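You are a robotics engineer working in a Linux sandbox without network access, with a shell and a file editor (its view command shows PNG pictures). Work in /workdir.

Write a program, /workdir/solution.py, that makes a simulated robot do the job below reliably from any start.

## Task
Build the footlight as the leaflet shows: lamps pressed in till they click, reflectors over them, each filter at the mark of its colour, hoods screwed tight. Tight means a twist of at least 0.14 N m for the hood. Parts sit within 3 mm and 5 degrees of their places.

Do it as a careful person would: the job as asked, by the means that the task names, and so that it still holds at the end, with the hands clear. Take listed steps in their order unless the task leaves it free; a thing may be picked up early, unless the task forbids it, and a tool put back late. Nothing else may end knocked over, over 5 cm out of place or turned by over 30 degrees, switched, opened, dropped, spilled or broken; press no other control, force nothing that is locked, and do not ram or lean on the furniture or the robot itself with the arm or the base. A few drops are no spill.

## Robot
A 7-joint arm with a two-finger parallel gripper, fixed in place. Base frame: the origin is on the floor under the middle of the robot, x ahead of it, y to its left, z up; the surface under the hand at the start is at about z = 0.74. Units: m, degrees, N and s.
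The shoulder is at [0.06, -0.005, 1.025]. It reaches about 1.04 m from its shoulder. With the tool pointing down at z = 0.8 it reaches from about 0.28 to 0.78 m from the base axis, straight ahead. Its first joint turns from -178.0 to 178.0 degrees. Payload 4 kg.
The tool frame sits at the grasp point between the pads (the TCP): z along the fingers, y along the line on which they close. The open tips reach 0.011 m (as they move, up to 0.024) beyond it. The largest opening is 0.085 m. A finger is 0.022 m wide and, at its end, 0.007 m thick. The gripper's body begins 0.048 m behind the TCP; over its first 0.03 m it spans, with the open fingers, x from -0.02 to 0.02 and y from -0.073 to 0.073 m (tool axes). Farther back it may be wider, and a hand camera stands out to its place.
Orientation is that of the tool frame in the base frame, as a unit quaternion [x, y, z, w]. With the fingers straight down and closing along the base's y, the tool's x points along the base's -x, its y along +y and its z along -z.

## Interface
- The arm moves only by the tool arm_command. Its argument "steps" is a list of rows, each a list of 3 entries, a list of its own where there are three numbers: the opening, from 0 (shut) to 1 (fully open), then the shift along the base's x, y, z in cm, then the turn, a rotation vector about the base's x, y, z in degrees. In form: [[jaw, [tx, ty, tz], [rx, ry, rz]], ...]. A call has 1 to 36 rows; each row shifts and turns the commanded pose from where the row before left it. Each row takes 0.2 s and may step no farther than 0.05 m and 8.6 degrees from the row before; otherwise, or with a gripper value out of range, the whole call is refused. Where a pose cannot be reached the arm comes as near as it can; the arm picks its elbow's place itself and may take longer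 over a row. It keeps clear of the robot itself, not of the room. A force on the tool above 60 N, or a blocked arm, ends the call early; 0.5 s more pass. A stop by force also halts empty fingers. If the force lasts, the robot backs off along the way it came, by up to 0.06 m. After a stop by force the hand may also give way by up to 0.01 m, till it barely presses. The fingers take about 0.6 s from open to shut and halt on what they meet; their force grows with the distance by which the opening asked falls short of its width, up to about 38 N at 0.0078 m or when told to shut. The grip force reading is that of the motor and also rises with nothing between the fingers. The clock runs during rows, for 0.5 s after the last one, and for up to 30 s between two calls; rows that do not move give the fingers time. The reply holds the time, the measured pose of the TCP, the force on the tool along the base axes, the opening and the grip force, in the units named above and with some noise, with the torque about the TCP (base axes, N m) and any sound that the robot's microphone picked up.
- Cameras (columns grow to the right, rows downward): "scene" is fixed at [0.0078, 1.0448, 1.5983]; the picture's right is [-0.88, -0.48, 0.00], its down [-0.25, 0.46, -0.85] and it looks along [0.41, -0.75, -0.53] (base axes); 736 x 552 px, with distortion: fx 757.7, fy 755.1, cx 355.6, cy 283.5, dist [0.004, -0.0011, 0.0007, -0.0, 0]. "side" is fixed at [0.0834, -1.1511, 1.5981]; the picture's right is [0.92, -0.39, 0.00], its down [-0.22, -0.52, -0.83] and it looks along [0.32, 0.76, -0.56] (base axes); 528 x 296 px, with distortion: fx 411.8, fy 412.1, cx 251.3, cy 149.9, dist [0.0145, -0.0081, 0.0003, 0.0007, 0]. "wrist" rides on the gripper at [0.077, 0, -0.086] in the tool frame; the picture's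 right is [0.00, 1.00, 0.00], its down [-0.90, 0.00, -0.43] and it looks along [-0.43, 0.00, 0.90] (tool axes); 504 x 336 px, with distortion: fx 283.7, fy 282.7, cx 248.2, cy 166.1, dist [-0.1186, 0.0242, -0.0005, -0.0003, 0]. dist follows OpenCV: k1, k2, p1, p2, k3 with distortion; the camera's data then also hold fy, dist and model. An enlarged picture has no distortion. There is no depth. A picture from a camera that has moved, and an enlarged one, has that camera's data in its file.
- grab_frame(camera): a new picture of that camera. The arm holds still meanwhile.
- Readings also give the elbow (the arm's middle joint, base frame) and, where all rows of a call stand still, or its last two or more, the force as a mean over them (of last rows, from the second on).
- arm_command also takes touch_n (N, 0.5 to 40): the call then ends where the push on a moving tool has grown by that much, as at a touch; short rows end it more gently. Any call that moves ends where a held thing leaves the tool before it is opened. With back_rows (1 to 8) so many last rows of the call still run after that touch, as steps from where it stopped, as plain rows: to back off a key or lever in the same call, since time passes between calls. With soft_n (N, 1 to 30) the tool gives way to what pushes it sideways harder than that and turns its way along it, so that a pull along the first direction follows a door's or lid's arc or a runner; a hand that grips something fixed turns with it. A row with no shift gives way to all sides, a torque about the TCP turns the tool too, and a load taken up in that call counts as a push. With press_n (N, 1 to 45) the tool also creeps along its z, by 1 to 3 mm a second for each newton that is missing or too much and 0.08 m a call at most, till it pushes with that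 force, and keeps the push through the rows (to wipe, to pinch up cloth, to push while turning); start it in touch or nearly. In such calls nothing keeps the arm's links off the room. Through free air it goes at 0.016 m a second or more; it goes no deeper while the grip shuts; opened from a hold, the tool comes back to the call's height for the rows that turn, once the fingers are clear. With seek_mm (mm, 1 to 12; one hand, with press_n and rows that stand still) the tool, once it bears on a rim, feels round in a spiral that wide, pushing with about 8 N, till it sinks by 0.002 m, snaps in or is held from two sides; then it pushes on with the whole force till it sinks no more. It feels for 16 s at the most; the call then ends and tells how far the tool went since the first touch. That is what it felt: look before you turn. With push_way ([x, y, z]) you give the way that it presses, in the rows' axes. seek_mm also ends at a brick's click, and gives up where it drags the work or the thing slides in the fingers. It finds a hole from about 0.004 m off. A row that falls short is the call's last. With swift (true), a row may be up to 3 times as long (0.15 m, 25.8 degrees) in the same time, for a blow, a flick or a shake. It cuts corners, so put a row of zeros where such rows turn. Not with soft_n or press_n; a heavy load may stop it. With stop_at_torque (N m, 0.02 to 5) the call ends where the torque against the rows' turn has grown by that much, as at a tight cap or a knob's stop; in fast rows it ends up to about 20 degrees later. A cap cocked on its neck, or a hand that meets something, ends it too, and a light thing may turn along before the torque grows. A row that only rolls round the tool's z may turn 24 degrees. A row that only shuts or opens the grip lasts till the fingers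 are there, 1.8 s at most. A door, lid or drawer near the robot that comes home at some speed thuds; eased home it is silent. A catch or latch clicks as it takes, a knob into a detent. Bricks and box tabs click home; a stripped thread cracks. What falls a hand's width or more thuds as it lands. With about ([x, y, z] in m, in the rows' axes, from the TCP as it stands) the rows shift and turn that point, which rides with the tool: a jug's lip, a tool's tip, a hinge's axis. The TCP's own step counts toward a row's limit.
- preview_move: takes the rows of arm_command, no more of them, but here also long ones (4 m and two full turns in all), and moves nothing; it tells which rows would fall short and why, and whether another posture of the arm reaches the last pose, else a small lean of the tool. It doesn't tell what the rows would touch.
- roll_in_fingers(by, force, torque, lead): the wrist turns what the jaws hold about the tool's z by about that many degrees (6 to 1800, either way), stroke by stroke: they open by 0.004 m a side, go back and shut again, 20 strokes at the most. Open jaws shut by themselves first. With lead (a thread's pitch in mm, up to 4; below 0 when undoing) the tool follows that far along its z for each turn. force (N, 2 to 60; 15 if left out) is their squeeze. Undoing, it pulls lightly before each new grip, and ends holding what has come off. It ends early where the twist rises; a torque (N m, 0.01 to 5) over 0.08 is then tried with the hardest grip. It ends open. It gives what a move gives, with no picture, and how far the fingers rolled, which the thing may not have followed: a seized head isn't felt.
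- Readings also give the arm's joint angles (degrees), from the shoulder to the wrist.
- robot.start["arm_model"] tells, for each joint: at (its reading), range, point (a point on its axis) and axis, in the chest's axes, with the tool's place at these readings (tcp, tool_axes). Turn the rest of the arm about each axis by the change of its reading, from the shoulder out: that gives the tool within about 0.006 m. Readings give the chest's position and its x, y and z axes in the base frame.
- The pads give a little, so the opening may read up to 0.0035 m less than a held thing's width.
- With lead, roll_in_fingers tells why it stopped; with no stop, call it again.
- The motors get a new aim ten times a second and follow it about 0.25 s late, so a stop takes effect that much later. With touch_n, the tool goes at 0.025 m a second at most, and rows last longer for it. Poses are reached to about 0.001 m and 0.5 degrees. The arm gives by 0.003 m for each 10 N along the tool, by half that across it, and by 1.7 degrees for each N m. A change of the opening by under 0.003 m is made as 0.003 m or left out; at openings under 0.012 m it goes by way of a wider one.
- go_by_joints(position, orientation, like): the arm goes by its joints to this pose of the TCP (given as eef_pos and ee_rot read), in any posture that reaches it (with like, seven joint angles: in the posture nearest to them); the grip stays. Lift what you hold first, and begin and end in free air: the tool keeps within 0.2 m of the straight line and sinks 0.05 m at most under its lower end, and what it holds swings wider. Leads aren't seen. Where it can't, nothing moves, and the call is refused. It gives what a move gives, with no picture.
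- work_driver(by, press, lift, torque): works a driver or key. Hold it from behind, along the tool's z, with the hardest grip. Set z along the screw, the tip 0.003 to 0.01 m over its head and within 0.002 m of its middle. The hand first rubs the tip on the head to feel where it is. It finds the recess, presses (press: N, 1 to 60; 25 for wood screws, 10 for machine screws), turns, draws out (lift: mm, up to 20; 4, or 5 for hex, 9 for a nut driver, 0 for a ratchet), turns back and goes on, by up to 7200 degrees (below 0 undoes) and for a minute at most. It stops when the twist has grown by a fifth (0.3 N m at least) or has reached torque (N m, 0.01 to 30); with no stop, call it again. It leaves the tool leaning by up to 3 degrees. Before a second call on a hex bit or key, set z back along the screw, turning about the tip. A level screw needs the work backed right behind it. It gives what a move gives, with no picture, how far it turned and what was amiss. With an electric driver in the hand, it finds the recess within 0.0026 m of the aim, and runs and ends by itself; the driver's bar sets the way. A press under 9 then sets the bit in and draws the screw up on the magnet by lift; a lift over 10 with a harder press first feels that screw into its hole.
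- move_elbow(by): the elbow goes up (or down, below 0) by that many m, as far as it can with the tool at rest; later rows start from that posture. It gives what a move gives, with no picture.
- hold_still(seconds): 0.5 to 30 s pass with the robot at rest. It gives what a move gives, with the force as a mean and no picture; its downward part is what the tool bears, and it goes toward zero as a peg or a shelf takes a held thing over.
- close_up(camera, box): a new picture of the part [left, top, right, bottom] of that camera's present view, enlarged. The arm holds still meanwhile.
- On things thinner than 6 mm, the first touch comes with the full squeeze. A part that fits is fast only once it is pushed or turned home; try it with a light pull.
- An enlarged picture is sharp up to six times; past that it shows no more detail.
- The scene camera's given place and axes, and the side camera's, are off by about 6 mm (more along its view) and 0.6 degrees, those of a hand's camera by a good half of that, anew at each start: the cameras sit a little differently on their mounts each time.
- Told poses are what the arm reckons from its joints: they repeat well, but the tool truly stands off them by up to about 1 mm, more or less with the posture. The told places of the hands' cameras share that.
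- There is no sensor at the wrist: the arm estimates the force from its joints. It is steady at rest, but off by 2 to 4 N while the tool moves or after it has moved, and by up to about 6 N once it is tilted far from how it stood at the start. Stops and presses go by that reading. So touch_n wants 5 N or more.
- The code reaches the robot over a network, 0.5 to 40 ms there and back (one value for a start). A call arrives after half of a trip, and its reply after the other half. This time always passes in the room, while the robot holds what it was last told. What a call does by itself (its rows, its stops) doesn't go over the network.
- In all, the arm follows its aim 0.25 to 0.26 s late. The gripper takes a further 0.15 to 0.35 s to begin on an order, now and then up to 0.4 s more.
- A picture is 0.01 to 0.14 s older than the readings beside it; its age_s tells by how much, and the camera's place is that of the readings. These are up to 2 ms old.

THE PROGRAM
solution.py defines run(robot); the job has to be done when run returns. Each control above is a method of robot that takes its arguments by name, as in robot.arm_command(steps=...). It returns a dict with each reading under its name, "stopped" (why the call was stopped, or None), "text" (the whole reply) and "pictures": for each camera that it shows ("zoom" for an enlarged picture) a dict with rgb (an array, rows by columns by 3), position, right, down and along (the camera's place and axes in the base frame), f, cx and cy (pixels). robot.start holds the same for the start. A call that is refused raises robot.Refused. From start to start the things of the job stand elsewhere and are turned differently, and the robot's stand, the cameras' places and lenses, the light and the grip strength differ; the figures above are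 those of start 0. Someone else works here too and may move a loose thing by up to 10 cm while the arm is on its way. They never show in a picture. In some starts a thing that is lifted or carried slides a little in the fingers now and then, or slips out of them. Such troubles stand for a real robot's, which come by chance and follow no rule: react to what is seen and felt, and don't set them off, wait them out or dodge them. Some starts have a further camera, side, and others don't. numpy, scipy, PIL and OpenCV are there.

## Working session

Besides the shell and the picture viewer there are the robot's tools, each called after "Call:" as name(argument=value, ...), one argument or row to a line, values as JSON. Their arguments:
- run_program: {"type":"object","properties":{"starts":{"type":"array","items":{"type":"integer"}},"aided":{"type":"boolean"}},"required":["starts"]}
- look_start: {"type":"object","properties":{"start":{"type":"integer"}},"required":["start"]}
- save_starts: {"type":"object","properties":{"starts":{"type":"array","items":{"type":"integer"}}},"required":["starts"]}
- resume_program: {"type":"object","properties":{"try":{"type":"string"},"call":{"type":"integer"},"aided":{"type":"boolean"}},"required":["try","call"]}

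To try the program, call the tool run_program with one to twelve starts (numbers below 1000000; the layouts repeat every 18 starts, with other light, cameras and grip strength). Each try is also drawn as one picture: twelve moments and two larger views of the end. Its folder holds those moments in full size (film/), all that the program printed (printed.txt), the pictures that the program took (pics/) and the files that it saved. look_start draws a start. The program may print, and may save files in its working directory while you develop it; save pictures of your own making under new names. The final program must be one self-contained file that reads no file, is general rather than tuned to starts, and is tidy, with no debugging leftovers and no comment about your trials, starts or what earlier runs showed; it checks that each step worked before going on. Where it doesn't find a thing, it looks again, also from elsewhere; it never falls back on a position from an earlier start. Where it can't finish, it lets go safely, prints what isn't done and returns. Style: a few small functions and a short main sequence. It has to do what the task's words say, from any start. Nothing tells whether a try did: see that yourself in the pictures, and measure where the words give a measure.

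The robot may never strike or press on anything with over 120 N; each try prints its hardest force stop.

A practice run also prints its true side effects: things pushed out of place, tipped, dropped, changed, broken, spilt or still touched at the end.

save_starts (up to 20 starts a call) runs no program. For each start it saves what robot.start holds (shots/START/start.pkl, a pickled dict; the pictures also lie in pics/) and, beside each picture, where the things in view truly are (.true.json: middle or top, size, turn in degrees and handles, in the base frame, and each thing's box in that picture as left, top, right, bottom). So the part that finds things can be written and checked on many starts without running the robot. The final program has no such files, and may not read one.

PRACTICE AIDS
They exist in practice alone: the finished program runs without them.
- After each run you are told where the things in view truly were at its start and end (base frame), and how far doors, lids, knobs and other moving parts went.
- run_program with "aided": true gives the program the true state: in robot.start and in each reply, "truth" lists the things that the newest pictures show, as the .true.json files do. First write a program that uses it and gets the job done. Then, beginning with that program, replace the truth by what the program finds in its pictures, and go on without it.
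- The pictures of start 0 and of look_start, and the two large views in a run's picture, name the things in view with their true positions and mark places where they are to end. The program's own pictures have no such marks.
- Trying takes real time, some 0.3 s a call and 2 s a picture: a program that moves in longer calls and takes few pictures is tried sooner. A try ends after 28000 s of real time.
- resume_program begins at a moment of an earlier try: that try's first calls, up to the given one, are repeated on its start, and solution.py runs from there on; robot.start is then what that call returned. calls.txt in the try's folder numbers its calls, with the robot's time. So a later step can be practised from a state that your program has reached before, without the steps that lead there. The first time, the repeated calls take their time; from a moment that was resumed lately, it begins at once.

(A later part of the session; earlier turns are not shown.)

```bash
cd /workdir && cat src/v2/a_base.py src/v2/b_vision.py
```

```text
"""Builds the footlight: lamps, reflectors, filters and hoods, in the leaflet's order.

All seeing is done with the wrist camera. A pose of the hand is [x, y, z, yaw, tilt]:
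the camera's side faces along yaw, and the fingers swing towards yaw by tilt.
"""
import contextlib
import functools
import itertools
import warnings
from dataclasses import dataclass, field, replace

import cv2
import numpy as np
from scipy import ndimage
from scipy.linalg import null_space
from scipy.optimize import least_squares, minimize
from scipy.spatial.distance import cdist
from scipy.spatial.transform import Rotation

MM = 0.001
X, Y, UP = np.eye(3)
TABLE = 0.74
RACK = TABLE + 16 * MM
DECK = TABLE + 38.5 * MM
BOSS = TABLE + 46.5 * MM
PITCH = 85 * MM

# Every part is round: its (radius, height) in mm, from the foot upwards.
PROFILE = {
    "socket": [(23, -1.2), (21.8, 0), (8.9, 0), (8.9, 9.2), (8.2, 10), (5.7, 10)],
    "lamp": [(3.6, 0), (4.5, 1), (4.5, 8), (8, 8), (8, 25), (6.2, 28), (3, 30)],
    "reflector": [(10.7, 0), (21.8, 0), (21.8, 38.6), (21.3, 39.2), (19.3, 39.2)],
    "filter": [(17.8, 0), (17.8, 5), (21.7, 5), (21.7, 13), (16.1, 13), (16.1, 14.5), (12.2, 14.5),
               (12.2, 16), (8.1, 16), (8.1, 17.4), (4.1, 17.4), (4.1, 18.8)],
    "hood": [(23.7, 0), (27.5, 0), (27.7, 58), (25.5, 60.2), (17.8, 60.2)],
}


class Mishap(Exception):
    """A step did not go as it should."""


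@dataclass(eq=False)
class Part:
    """A round part. Its score tells how well a picture bore out its pose; 0 means that it is a guess."""

    kind: str
    foot: np.ndarray
    axis: np.ndarray = field(default_factory=UP.copy)
    colour: str = ""
    score: float = 0.0

    @property
    def radius(self):
        return max(PROFILE[self.kind])[0] * MM

    @property
    def length(self):
        return PROFILE[self.kind][-1][1] * MM

    @property
    def middle(self):
        return self.foot + self.axis * self.length / 2

    @property
    def standing(self):
        """On either end."""
        return abs(self.axis[2]) > 0.93

    @property
    def bottom(self):
        return self.points(6)[:, 2].min()

    def moved(self, shift, turn=np.eye(3)):
        return replace(self, foot=turn @ self.foot + shift, axis=turn @ self.axis)

    def resting(self, spot, axis):
        """The part over a spot and down on its height, pointing along an axis."""
        part = replace(self, foot=spot - axis * self.length / 2, axis=axis)
        return part.moved((spot[2] - part.bottom) * UP)

    def points(self, spacing):
        """Points all over the part, so many mm apart."""
        corners = np.array([(0, 0), *PROFILE[self.kind], (0, self.length / MM)])
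        r, h = np.vstack([np.linspace(a, b, int(np.linalg.norm(b - a) / spacing) + 2)
                          for a, b in zip(corners, corners[1:])]).T
        angles = np.linspace(0, 2 * np.pi, int(2 * np.pi * r.max() / spacing) + 9)
        ring = np.column_stack([np.cos(angles), np.sin(angles)]) @ null_space([self.axis]).T
        return self.foot + MM * (r[:, None, None] * ring + h[:, None, None] * self.axis).reshape(-1, 3)


def unit(vector):
    return vector / np.linalg.norm(vector)


def heading(degrees):
    return np.array([np.cos(np.radians(degrees)), np.sin(np.radians(degrees)), 0.0])


def bearing(vector):
    return np.degrees(np.arctan2(vector[..., 1], vector[..., 0]))


def wrapped(degrees):
    return (degrees + 180) % 360 - 180


def apart(a, b):
    """Distance as seen from above."""
    return np.linalg.norm((a[..., :2] - b[..., :2]), axis=-1)


def at_height(point, height):
    return np.array([*point[:2], height])


def attitude(yaw, tilt):
    return Rotation.from_euler("ZYX", np.stack(np.broadcast_arrays(yaw, -tilt, 180), -1), degrees=True).as_matrix()


# ---------------------------------------------------------------- measuring one part

def camera_frame(picture, mount):
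    """The camera's true place and axes; mount is its shift and turn from the told ones."""
    told = np.column_stack([picture["right"], picture["down"], picture["along"]])
    return picture["position"] + told @ mount[:3], told @ Rotation.from_rotvec(mount[3:]).as_matrix()


class View:
    """An undistorted picture of the wrist camera."""

    def __init__(self, picture, mount):
        self.picture = picture
        self.eye, self.axes = camera_frame(picture, mount)
        self.log = np.log(picture["rgb"].astype(np.float32) + 20)
        self.unexplained = np.full(self.log.shape[:2], np.inf)
        self.slopes = {}

    def project(self, points):
        seen = (points - self.eye) @ self.axes
        flat = seen[..., :2] / np.maximum(seen[..., 2:], MM)
        return (flat * self.picture["f"] + [self.picture["cx"], self.picture["cy"]]).astype(np.float32)

    def hide(self, points):
        """Blank out what the points span."""
        cv2.fillConvexPoly(self.log, cv2.convexHull(self.project(points).astype(np.int32)), [np.nan] * 3)

    def discount(self, parts):
        """Take no notice of the edges of these parts."""
        marks = np.ones(self.log.shape[:2], np.uint8)
        for part in parts:
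            for at in self.project(outline(part, self.eye, spacing=0.6)[0]):
                cv2.circle(marks, tuple(at.round().astype(int).tolist()), 0, 0)
        self.unexplained, self.slopes = cv2.distanceTransform(marks, cv2.DIST_L2, 3), {}

    def colour(self, part):
        """The logarithm of the part's colour."""
        return np.median(cv2.remap(self.log, self.project(part.points(8)[None]), None, cv2.INTER_LINEAR)[0], axis=0)

    def edges(self, points, tangents, blur):
        """How steeply the colour changes across and along an outline."""
        if blur not in self.slopes:
            slopes = np.gradient(cv2.GaussianBlur(self.log, (0, 0), blur) * blur, axis=(1, 0))
            self.slopes[blur] = [slope * (self.unexplained > 2 + blur)[..., None] for slope in slopes]
        at = self.project(points)
        way = self.project(points + 0.3 * MM * tangents) - at
        way /= np.linalg.norm(way, axis=-1, keepdims=True) + 1e-9
        right, down = (cv2.remap(slope, at, None, cv2.INTER_LINEAR) for slope in self.slopes[blur])
        return (np.linalg.norm(right * way[..., 1:] - down * way[..., :1], axis=-1),
                np.linalg.norm(right * way[..., :1] + down * way[..., 1:], axis=-1))

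    def agreement(self, points, tangents, blur):
        """Near 1 where the picture has edges all along an outline, near 0 where it has none."""
        across, along = self.edges(points, tangents, blur)
        return np.mean((across ** 2 - along ** 2) / (across ** 2 + along ** 2 + 0.02 ** 2), axis=-1)


def outline(part, eye, spacing=1.2):
    """Points on the part's edges and flanks that show from the eye, and their tangents."""
    profile = np.array(PROFILE[part.kind], float)
    sight = (eye - part.foot) / MM
    front = unit(sight - (sight @ part.axis) * part.axis + 1e-6)
    frame = np.array([front, np.cross(part.axis, front), part.axis])
    sight = frame @ sight
    samples = []
    for r, h in profile:
        angles = np.linspace(0, 2 * np.pi, int(2 * np.pi * r / spacing), endpoint=False)
        samples += [(r * c, r * s, h, -s, c, 0) for c, s in zip(np.cos(angles), np.sin(angles))]
    for (r0, h0), (r1, h1) in zip(profile, profile[1:]):
        graze = (r0 + (r1 - r0) * (sight[2] - h0) / (h1 - h0)) / sight[0] if h1 > h0 else 1
        for side in (-1, 1) if abs(graze) < 1 else ():
            out = np.array([graze, side * np.sqrt(1 - graze ** 2), 0])
            a, b = r0 * out + h0 * UP, r1 * out + h1 * UP
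            samples += [(*p, *unit(b - a)) for p in np.linspace(a, b, int((h1 - h0) / spacing) + 2)[1:-1]]
    points, tangents = np.hsplit(np.array(samples), 2)
    rays = (sight - points) / np.linalg.norm(sight - points, axis=1, keepdims=True)
    ahead = points + np.geomspace(0.5, 50, 14)[:, None, None] * rays
    solid = np.interp(ahead[..., 2], profile[:, 1] + np.arange(len(profile)) * 1e-6, profile[:, 0], 0, 0)
    shown = (np.hypot(ahead[..., 0], ahead[..., 1]) > solid - 0.1).all(axis=0)
    return part.foot + points[shown] @ frame * MM, tangents[shown] @ frame


def match(views, part, blur, offsets=np.zeros((1, 3))):
    """The part at the offset where its outline shows best, and the weight of that evidence."""
    outlines = [(view, *outline(part, view.eye, spacing=min(1.2 * blur, 3))) for view in views]
    scores = np.mean([view.agreement(points + offsets[:, None], tangents, blur)
                      for view, points, tangents in outlines], axis=0)
    weight = scores.max() * np.sqrt(sum(len(points) for _, points, _ in outlines))
    return replace(part.moved(offsets[scores.argmax()]), score=float(scores.max())), weight


def refine(views, part, shifts, pivots, blur):
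    """Shift and turn the part a little, in the given ways, till its outline lies on edges."""
    outlines = [(view, *outline(part, view.eye)) for view in views]

    def motion(x):
        turn = Rotation.from_rotvec(0.08 * x[len(shifts):] @ np.reshape(pivots, (-1, 3))).as_matrix()
        return part.middle - turn @ part.middle + x[:len(shifts)] @ np.array(shifts) * MM, turn

    def cost(x):
        shift, turn = motion(x)
        return -sum(np.sqrt(view.edges(points[None] @ turn.T + shift, tangents @ turn.T, blur)[0]).mean()
                    for view, points, tangents in outlines)

    simplex = np.eye(len(shifts) + len(pivots) + 1)[:, 1:] * 0.3 * blur
    best = minimize(cost, simplex[0], method="Nelder-Mead", options=dict(initial_simplex=simplex, xatol=0.02))
    return part.moved(*motion(best.x))


def fit(views, guesses, shifts=(X, Y), pivots=(), reach=8 * MM, blur=3):
    """The best match to the views within reach of the guesses, with its score."""
    pixel = np.linalg.norm(guesses[0].middle - views[0].eye) / views[0].picture["f"]
    steps = np.linspace(-reach, reach, 2 * int(reach / pixel / blur) + 3)
    offsets = np.stack(np.meshgrid(steps, steps), -1).reshape(-1, 2) @ np.array(shifts[:2])
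    rough, fine = [match(views, guess, blur, offsets) for guess in guesses], []
    for part, _ in sorted(rough, key=lambda entry: -entry[1])[:4]:
        for finer in (*range(blur - 1, 1, -2), 1):
            part = refine(views, part, shifts, pivots, finer)
        fine.append(match(views, part, 1))
    return max(fine, key=lambda entry: entry[1])[0]


def fit_at_rest(views, part, levels, reach):
    """How the part stands or lies on one of some levels; it leans only if that fits clearly better."""
    axes = [UP, -UP, *map(heading, range(0, 360, 10))]
    guesses = [part.resting(at_height(part.middle, level), axis) for level in levels for axis in axes]
    seen = fit(views, guesses, (X, Y), [UP], reach, blur=2 if part.kind == "lamp" else 4)
    reverse = seen.resting(at_height(seen.middle, seen.bottom), -seen.axis)
    seen = fit(views, [seen, reverse], pivots=[UP], reach=3 * MM)
    if len(views) > 1:
        leaning = fit(views, [seen], (X, Y, UP), (X, Y, UP), 3 * MM, blur=5)
        return leaning if leaning.score > seen.score + 0.08 else seen
    return seen


def fit_leaning(views, part, levels, reach):
    """As fit_at_rest, but slowly, with the part pointing in any direction."""
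    axes = [heading(137.5 * turn) * np.sqrt(1 - rise ** 2) + rise * UP
            for turn, rise in enumerate(np.linspace(-0.99, 0.99, 80))]
    guesses = [part.resting(at_height(part.middle, level), axis) for level in levels for axis in axes]
    return fit(views, guesses, (X, Y, UP), (X, Y, UP), reach, blur=2)


def fit_in_depth(view, part, depths, pivots=(), reach=8 * MM):
    """As fit, but the part's distance is taken from its size in one view."""
    ray = unit(part.middle - view.eye)
    sideways = unit(np.cross(view.axes[:, 1], ray))
    guesses = [part.moved(ray * depth * MM) for depth in depths]
    return fit([view], guesses, (sideways, np.cross(ray, sideways), 3 * ray), pivots, reach)


def calibrate(sightings, count):
    """The camera's mount and the sockets' places, from (socket's number, view, where it saw the foot)."""
    def misfit(x):
        mount, feet = x[:6], x[6:].reshape(-1, 2)
        errors = [mount / [3 * MM, 3 * MM, 8 * MM, 0.006, 0.006, 0.006]]
        for number, view, foot in sightings:
            eye, axes = camera_frame(view.picture, mount)
            errors.append((eye + axes @ view.axes.T @ (foot - view.eye) - [*feet[number], BOSS]) / (0.4 * MM))
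        return np.concatenate(errors)

    x = least_squares(misfit, np.zeros(6 + 2 * count), x_scale=MM).x
    x = least_squares(misfit, x, x_scale=MM, loss="soft_l1").x
    return x[:6], [at_height(foot, BOSS) for foot in x[6:].reshape(-1, 2)]
```

```bash
cd /workdir && cat src/v2/c_map.py src/v2/d_arm.py
```

```text
# ---------------------------------------------------------------- mapping the table

CELL = 2 * MM
GRID = np.stack(np.meshgrid(np.arange(0.15, 1.05, CELL), np.arange(-0.9, 0.8, CELL), TABLE, indexing="ij"), -1)[:, :, 0]
FINGER_SHADOW = MM * np.array([(x, side * y, z) for x in (-13, 13) for side in (-1, 1)
                               for y, z in [(14, 27), (38, -20), (75, -55)]])
# Colours as multiples of the table's own colour.
COLOURS = {"red": (1.1, 0.36, 0.37), "green": (0.37, 0.9, 0.6), "blue": (0.34, 0.6, 1.3), "yellow": (1.3, 1.15, 0.42)}
TINTS = {**COLOURS, "table": (0.95, 0.95, 0.95), "pale": (1.1, 1.2, 1.42), "grey": (0.52, 0.56, 0.66),
         "black": (0.22, 0.24, 0.26)}
WOOD = (1.1, 0.88, 0.7)


def tint(colours, tints=TINTS):
    """The names of the nearest tints; hue counts for more than brightness."""
    misses = colours[..., None, :] - np.log(list(tints.values()), dtype=np.float32)
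    misses -= 0.75 * misses.mean(-1, keepdims=True)
    names = np.array(list(tints))[(misses ** 2).sum(-1).argmin(-1)]
    return np.where(np.isnan(colours[..., 0]), "unseen", names)


def cell_of(points):
    cells = ((points[..., :2] - GRID[0, 0, :2]) / CELL + 0.5).astype(int)
    return tuple(np.clip(cells[..., k], 0, GRID.shape[k] - 1) for k in (0, 1))


def summits(image, least):
    """The cells where the image peaks above a value, the highest first."""
    cells = np.argwhere((image > least) & (image == ndimage.maximum_filter(image, 11)))
    return sorted(map(tuple, cells), key=lambda cell: -image[cell])


def main_patch(mask, thinnest=5):
    """The convex hull of the mask's large patches, leaving out strips of fewer cells."""
    patches, count = ndimage.label(ndimage.grey_opening(mask, size=thinnest))
    sizes = np.bincount(patches.ravel())
    hull = np.zeros(mask.shape)
    if count:
        cells = np.argwhere((patches > 0).T & (sizes > sizes[1:].max() / 8)[patches.T])
        cv2.fillConvexPoly(hull, cv2.convexHull(cells.astype(np.int32)), 1)
    return hull > 0


class Survey:
    """The table from above. A thing's top is sharp where the views are laid together at its height."""

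    def __init__(self, pictures, mount):
        self.views = [View(picture, mount) for picture in pictures]
        for view in self.views:
            view.hide(view.picture["tcp"] + FINGER_SHADOW @ view.picture["tool"].T)
        self.white = np.float32(0)
        central = (abs(GRID[..., 0] - 0.55) < 0.2) & (abs(GRID[..., 1] + 0.1) < 0.4)
        self.white = np.nanmedian(self.fused(0)[central], axis=0)
        self.ground = tint(self.fused(0.005), {**TINTS, "wood": WOOD})
        self.table = ndimage.binary_erosion(main_patch(self.ground == "table", 31), iterations=7)

    def layers(self, height):
        return np.array([cv2.remap(view.log, view.project(GRID + height * UP), None, cv2.INTER_LINEAR,
                                   borderValue=[np.nan] * 3) - self.white for view in self.views])

    def fused(self, height):
        """The median of the views that show each cell."""
        layers = np.sort(self.layers(height), axis=0)
        last = np.maximum(np.isfinite(layers).sum(0, keepdims=True) - 1, 0)
        return (np.take_along_axis(layers, last // 2, 0) + np.take_along_axis(layers, (last + 1) // 2, 0))[0] / 2

    def rings(self, height, radii, within):
        """Yields the places of circles at a height, with the tints inside them."""
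        ways = []
        for layer in self.layers(height):
            dx, dy = np.gradient(cv2.GaussianBlur(layer, (5, 5), 0.8), axis=(0, 1))
            ways.append(((dx + 1j * dy) ** 2).sum(-1) / ((dx ** 2 + dy ** 2).sum(-1) + 0.03 ** 2))
        ways = np.nan_to_num(np.nanmean(ways, axis=0))
        dx, dy = np.mgrid[-16:17, -16:17] * CELL / MM
        weights = sum(np.exp(-0.35 * (np.hypot(dx, dy) - radius) ** 2) for radius in radii)
        kernel = weights / weights.sum() * np.exp(2j * np.arctan2(dy, dx))
        scores = cv2.filter2D(ways.real, -1, kernel.real) + cv2.filter2D(ways.imag, -1, kernel.imag)
        colours = self.fused(height)
        for cell in summits(scores * within, 0.55):
            yield GRID[cell], str(tint(np.nanmedian(colours[apart(GRID, GRID[cell]) < 15 * MM], axis=0)))

    def sockets(self):
        """The four sockets, bare or built on, each with the colour of its mark; none unless all are found."""
        tops = [(0, [22]), (0.039, [19, 22]), (0.054, [17.8, 27]), (0.048, [21.7])]
        found = [at for height, radii in tops for at, _ in self.rings(BOSS - TABLE + height, radii, self.table)]
        marks = tint(self.fused(DECK - TABLE), COLOURS)
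        for first, last in itertools.permutations(found, 2):
            row = np.linspace(first, last, 4)
            if abs(apart(first, last) - 3 * PITCH) < 15 * MM and cdist(row, found).min(1).max() < 8 * MM:
                colours = [str(marks[cell_of(at + 42 * MM * unit(np.cross(UP, last - first)))]) for at in row]
                if set(colours) == set(COLOURS):
                    return [Part("socket", at_height(at, BOSS), colour=name) for at, name in zip(row, colours)]
        return []

    def upright_parts(self, within):
        """The hoods, filters and reflectors that stand on the table."""
        parts = []
        for kind, height, radii, insides in [("hood", 0.06, [17.8, 27], ["black"]), ("filter", 0.012, [21.7], COLOURS),
                                             ("reflector", 0.039, [19, 22], ["grey"])]:
            for at, inside in self.rings(height, radii, within):
                if inside in insides and all(apart(at, part.foot) > 0.04 for part in parts):
                    parts.append(Part(kind, at, colour=inside if kind == "filter" else ""))
        return parts

    def lamps(self, height, within):
        """The places of small bright spots at a height."""
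        bright = np.fmax(self.fused(height)[..., 2], 0)
        spots = cv2.GaussianBlur(bright, (0, 0), 2) - cv2.GaussianBlur(bright, (0, 0), 7)
        return [GRID[cell] + 8 * MM * UP for cell in summits(spots * within, 0.21)]

    def blots(self, known, within):
        """The places where something other than the known parts hides the table, the plainest first."""
        for view, part in itertools.product(self.views, known):
            view.hide(part.middle + 1.15 * (part.points(10) - part.middle))
        colours = self.fused(0.02)
        bare = np.float32(within & (tint(colours) == "table"))[..., None]
        usual = cv2.blur(np.nan_to_num(colours) * bare, (91, 91)) / cv2.blur(bare, (91, 91))[..., None]
        odd = np.minimum(np.nan_to_num(abs(colours - usual).max(-1)), 0.4) * within
        return [GRID[cell] for cell in summits(cv2.GaussianBlur(odd, (0, 0), 6), 0.16)]


class Bench:
    """What is on the table: loose parts, blots that may be fallen parts, bare places and fixed things."""

    def __init__(self, survey, sockets, stacks):
        centre, along = (sockets[0].foot + sockets[-1].foot) / 2, unit(sockets[-1].foot - sockets[0].foot)
        housing = (abs((GRID - centre) @ along) < 0.18) & (abs((GRID - centre) @ np.cross(UP, along)) < 0.055)
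        room = survey.table & ~housing
        leaflet = main_patch((survey.ground == "pale") & room)
        rack = main_patch(ndimage.grey_closing((survey.ground == "wood") & room, size=7))
        room &= ~leaflet
        self.parts = survey.upright_parts(room)
        for part in self.parts:
            room &= apart(GRID, part.foot) > part.radius + 4 * MM
        self.parts += [Part("lamp", at) for at in survey.lamps(0.033, room & rack)]
        for at in survey.lamps(0.01, room & ~rack) + survey.lamps(0.025, room & ~rack):
            if all(apart(at, part.middle) > 0.025 for part in self.parts):
                self.parts.append(Part("lamp", at - 15 * MM * X, X))
        self.blots = survey.blots(self.parts + stacks, ndimage.binary_erosion(room & ~rack, iterations=5))
        self.white = survey.white
        self.bare = ndimage.distance_transform_edt(room & (survey.ground == "table")) * CELL
        self.inland = ndimage.distance_transform_edt(survey.table) * CELL
        slope = np.minimum(0.02 + 3 * CELL * np.cumsum(leaflet, axis=0), 0.28)
        self.fixed = np.select([leaflet, housing, rack], [TABLE + slope, DECK, RACK]).astype(np.float32)


class Relief:
    """How high things stand on the table, widened by several margins (mm)."""

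    def __init__(self, heights, parts):
        heights = heights.copy()
        for part in parts:
            points = part.points(1.6)
            np.maximum.at(heights, cell_of(points), points[:, 2].astype(np.float32))
        self.widened = {margin: cv2.dilate(heights, cv2.getStructuringElement(cv2.MORPH_ELLIPSE, (margin | 1,) * 2))
                        for margin in (1, 2, 4, 6, 10, 14)}

    def under(self, points, margin=14):
        return self.widened[margin][cell_of(points)]

    def room(self, points):
        """The margin by which the points clear everything; the lowest ones need it only sideways."""
        rise = (points[:, 2] - points[:, 2].min()) / 4
        return max((margin for margin in self.widened
                    if (points[:, 2] - np.minimum(rise, margin * MM) > self.under(points, margin)).all()), default=0)


# ---------------------------------------------------------------- the arm

CAMERA = np.array([0.077, 0, -0.086])
CRUISE = TABLE + 0.18
WIDEST = 0.085
STILL = [[0, 0, 0], [0, 0, 0]]


def tip_reach(gap):
    """How far the finger tips stand out beyond the TCP."""
    return np.interp(gap / MM, [16, 44, 56, 70, 85], [24, 21.5, 19, 15.7, 11]) * MM


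@functools.cache
def hand_points(gap):
    """Points on the fingers, the gripper and the camera, in the tool frame."""
    pad, tip = gap / 2 / MM, tip_reach(gap) / MM
    boxes = [((-11, 11), (pad, pad + 8), (tip - 18, tip)), ((-11, 11), (pad, pad + 18), (tip - 37, tip - 20)),
             ((-15, 15), (pad, pad + 31), (tip - 62, tip - 44)), ((-20, 20), (0, 73), (-78, -48)),
             ((-58, 38), (0, 38), (-120, -70)), ((64, 90), (0, 15), (-111, -85)), ((-45, 72), (0, 46), (-200, -125))]
    points = np.array([point for box in boxes for point in
                       itertools.product(*(np.linspace(low, high, int((high - low) / 14) + 2) for low, high in box))])
    return np.vstack([points, points * [1, -1, 1]]) * MM


def placed(points, poses):
    """Points of the tool frame in the base frame, for one pose or several."""
    return poses[..., None, :3] + points @ attitude(poses[..., 3], poses[..., 4]).swapaxes(-1, -2)


def raised(pose, by):
    return pose + [0, 0, by, 0, 0]


def polar(pose):
    """A pose as radius, azimuth, height, yaw from the radius, and tilt."""
    return np.array([np.hypot(*pose[:2]), bearing(pose), pose[2], wrapped(pose[3] - bearing(pose)), pose[4]])


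def route(start, goal):
    """Poses from over the start to over the goal, round the base and inside the leaflet's distance."""
    ends = np.maximum([polar(start), polar(goal)], [0, -360, CRUISE, -360, -30])
    near = np.minimum(ends, [0.66, 360, 2, 360, 360])
    middle = near.mean(0) * [1, 1, 1, 1, max(0, 1 - abs(near[1, 3] - near[0, 3]) / 90)]
    corners = [ends[0], *np.linspace(near[0], middle, 3), *np.linspace(middle, near[1], 3)[1:], ends[1]]
    return [np.array([*heading(azimuth)[:2] * r, z, azimuth + yaw, tilt]) for r, azimuth, z, yaw, tilt in corners]


def track(start, via, goal, straighten):
    """Poses a row apart, by way of a place; the hand may straighten meanwhile."""
    corners = np.array([start[:2], via[:2], goal[:2]])
    gone = np.cumsum([0, *apart(corners[1:], corners[:-1]) + 1e-6])
    first, last = polar(start), polar(goal)
    share = np.linspace(0, 1, int(max(gone[-1] / 0.024, *abs(last - first)[3:] / 7)) + 2)
    places = np.column_stack([np.interp(share * gone[-1], gone, column) for column in corners.T])
    height, yaw, tilt = (first[2:] + np.outer(share, last[2:] - first[2:])).T
    return np.column_stack([places, height, bearing(places) + yaw, tilt * (1 - straighten * np.sin(np.pi * share))])


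def viewing(point, yaw, tilt, distance):
    """The pose from which the camera sees the point just past the finger tips."""
    return np.array([*point - attitude(yaw, tilt) @ (CAMERA + distance * np.array([-0.28, 0, 0.96])), yaw, tilt])


class Arm:
    """Moves the robot by absolute poses, and keeps its last reading."""

    def __init__(self, robot):
        self.robot, self.reading = robot, robot.start
        self.camera = robot.start["pictures"]["wrist"]
        self.shoulder = np.add(robot.start["chest position"], robot.start["arm_model"]["point"][1])
        self.mount = np.zeros(6)
        self.opening = robot.start["finger_gap"]
        self.aim, self.aim_turn = self.tcp, Rotation.from_matrix(self.tool)
        self.sounds = ""

    @property
    def tcp(self):
        return np.array(self.reading["eef_pos"], float)

    @property
    def tool(self):
        return Rotation.from_quat(self.reading["ee_rot"]).as_matrix()

    @property
    def pose(self):
        yaw = bearing(self.tool[:, 1]) + 90
        return np.array([*self.tcp, yaw, np.degrees(np.arcsin(self.tool[2, 0]))])

    @property
    def gap(self):
        return self.reading["finger_gap"]

    @property
    def gripping(self):
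        """Whether something keeps the shut fingers apart."""
        return self.gap > 8 * MM

    @property
    def wound(self):
        """Whether the elbow has swung far round or the wrist has flipped over."""
        joints = self.reading["joint angles"]
        return abs(joints[2]) > 80 or abs(joints[4]) > 100 or joints[5] < 0

    def stretch(self, poses):
        """How far the wrist is from the shoulder."""
        return np.linalg.norm(placed(-0.31 * UP[None], poses)[..., 0, :] - self.shoulder, axis=-1)

    def note(self, reading):
        """Keep a reply. Rows count from the commanded pose, so that is reckoned along and checked here."""
        self.reading = reading
        self.sounds += str(reading.get("heard", ""))
        miss, twist = self.tcp - self.aim, (Rotation.from_matrix(self.tool) * self.aim_turn.inv()).as_rotvec()
        share = 1 if np.linalg.norm(miss) > 1.5 * MM or np.linalg.norm(twist) > 0.02 else 0.3
        self.aim, self.aim_turn = self.aim + share * miss, Rotation.from_rotvec(share * twist) * self.aim_turn
        return reading

    def rows(self, poses, stride):
        """Rows that lead from the commanded pose through the poses."""
        rows, at, tool = [], self.aim, self.aim_turn.as_matrix()
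        for pose in poses:
            turn = Rotation.from_matrix(attitude(*pose[3:]) @ tool.T).as_rotvec(degrees=True)
            count = int(max(np.linalg.norm(pose[:3] - at), np.linalg.norm(turn) / 200) / stride) + 1
            rows += [[((pose[:3] - at) * 100 / count).tolist(), (turn / count).tolist()]] * count
            at, tool = pose[:3], attitude(*pose[3:])
        return rows

    def command(self, rows, **options):
        for shift, turn in rows:
            self.aim = self.aim + np.array(shift) / 100
            self.aim_turn = Rotation.from_rotvec(turn, degrees=True) * self.aim_turn
        steps = [[min(self.opening / WIDEST, 1), *row] for row in rows]
        return self.note(self.robot.arm_command(steps=steps, **options))

    def can_follow(self, poses):
        rows = self.rows([*poses[:-1][::len(poses) // 24 + 1], poses[-1]], stride=0.5)
        return "would fall short" not in self.robot.preview_move(steps=[[1, *row] for row in rows])

    def sweep(self, poses):
        """Go through free air, as near to the poses as the arm can."""
        rows = self.rows(poses, stride=0.04)
        for first in range(0, len(rows), 36):
            if self.command(rows[first:first + 36])["stopped"]:
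                raise Mishap(self.reading["stopped"])

    def move(self, *poses):
        """As sweep, but the last pose has to be reached."""
        for legs in (poses, poses[-1:], poses[-1:]):
            self.sweep(legs)
            if np.linalg.norm(self.tcp - poses[-1][:3]) < 1.5 * MM:
                return
        if np.linalg.norm(self.tcp - poses[-1][:3]) > 5 * MM:
            raise Mishap("the arm fell short")

    def rise(self):
        if self.tcp[2] < CRUISE - 0.01:
            self.sweep(route(self.pose, self.pose)[:1])

    def travel(self, pose):
        """Go up, across, and down to the pose."""
        if apart(pose, self.tcp) < 0.01 and max(abs(polar(pose) - polar(self.pose))[3:]) < 10:
            return self.move(pose)
        self.rise()
        self.sweep(route(self.pose, pose))
        if apart(pose, self.tcp) > 0.01:
            raise Mishap("the arm fell short")
        self.move(pose)

    def lower(self, pose):
        """Go gently till the pose or a touch; returns the height that is left."""
        self.command(self.rows([pose], stride=5 * MM), touch_n=6)
        return self.tcp[2] - pose[2]

    def press(self, force, shifts, **options):
        """Push down, a little towards the base since the loaded arm gives outwards."""
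        way = unit(-UP - 0.15 * heading(bearing(self.tcp)))
        rows = [[(100 * shift).tolist(), [0, 0, 0]] for shift in shifts]
        return self.command(rows, press_n=force, push_way=way.tolist(), **options)

    def roll(self, degrees):
        return self.note(self.robot.roll_in_fingers(by=degrees, force=15, torque=0.3, lead=2.5))

    def grip(self, opening):
        self.opening = opening
        self.command([STILL])

    def unwind(self):
        """Take up a plain posture over the table, with the camera facing outwards."""
        self.rise()
        azimuth = bearing(self.tcp)
        for radius, yaw, tilt in [(0.42, self.pose[3], 0), (0.55, azimuth, 60), (0.45, azimuth, 30)]:
            place = heading(azimuth) * radius + (TABLE + 0.36) * UP
            self.sweep([np.array([*place, yaw, tilt])])
            turn = Rotation.from_matrix(attitude(azimuth, tilt)).as_quat()
            with contextlib.suppress(self.robot.Refused):
                return self.note(self.robot.go_by_joints(position=place.tolist(), orientation=turn.tolist(),
                                                         like=[azimuth, 10, 0, 95, 0, 75 - tilt, 0]))

    def picture(self, box):
        picture = self.robot.close_up(camera="wrist", box=[int(edge) for edge in box])["pictures"]["zoom"]
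        return {**picture, "tcp": self.tcp, "tool": self.tool}

    def overview(self):
        return self.picture([0, 0, *self.camera["rgb"].shape[1::-1]])

    def look(self, part, margin=12 * MM):
        """An enlarged view of the part."""
        eye = self.tcp + self.tool @ CAMERA
        along = self.tool @ [-0.43, 0, 0.9]
        axes = np.column_stack([self.tool[:, 1], np.cross(along, self.tool[:, 1]), along])
        seen = (part.middle - eye) @ axes - self.mount[:3]
        centre = seen[:2] / seen[2] * self.camera["f"] + [self.camera["cx"], self.camera["cy"]]
        half = np.array([1.5, 1]) * (max(part.radius, part.length / 2) + margin) / seen[2] * self.camera["f"]
        size = self.camera["rgb"].shape[1::-1]
        return View(self.picture([*np.maximum(centre - half, 0), *np.minimum(centre + half, size)]), self.mount)
```

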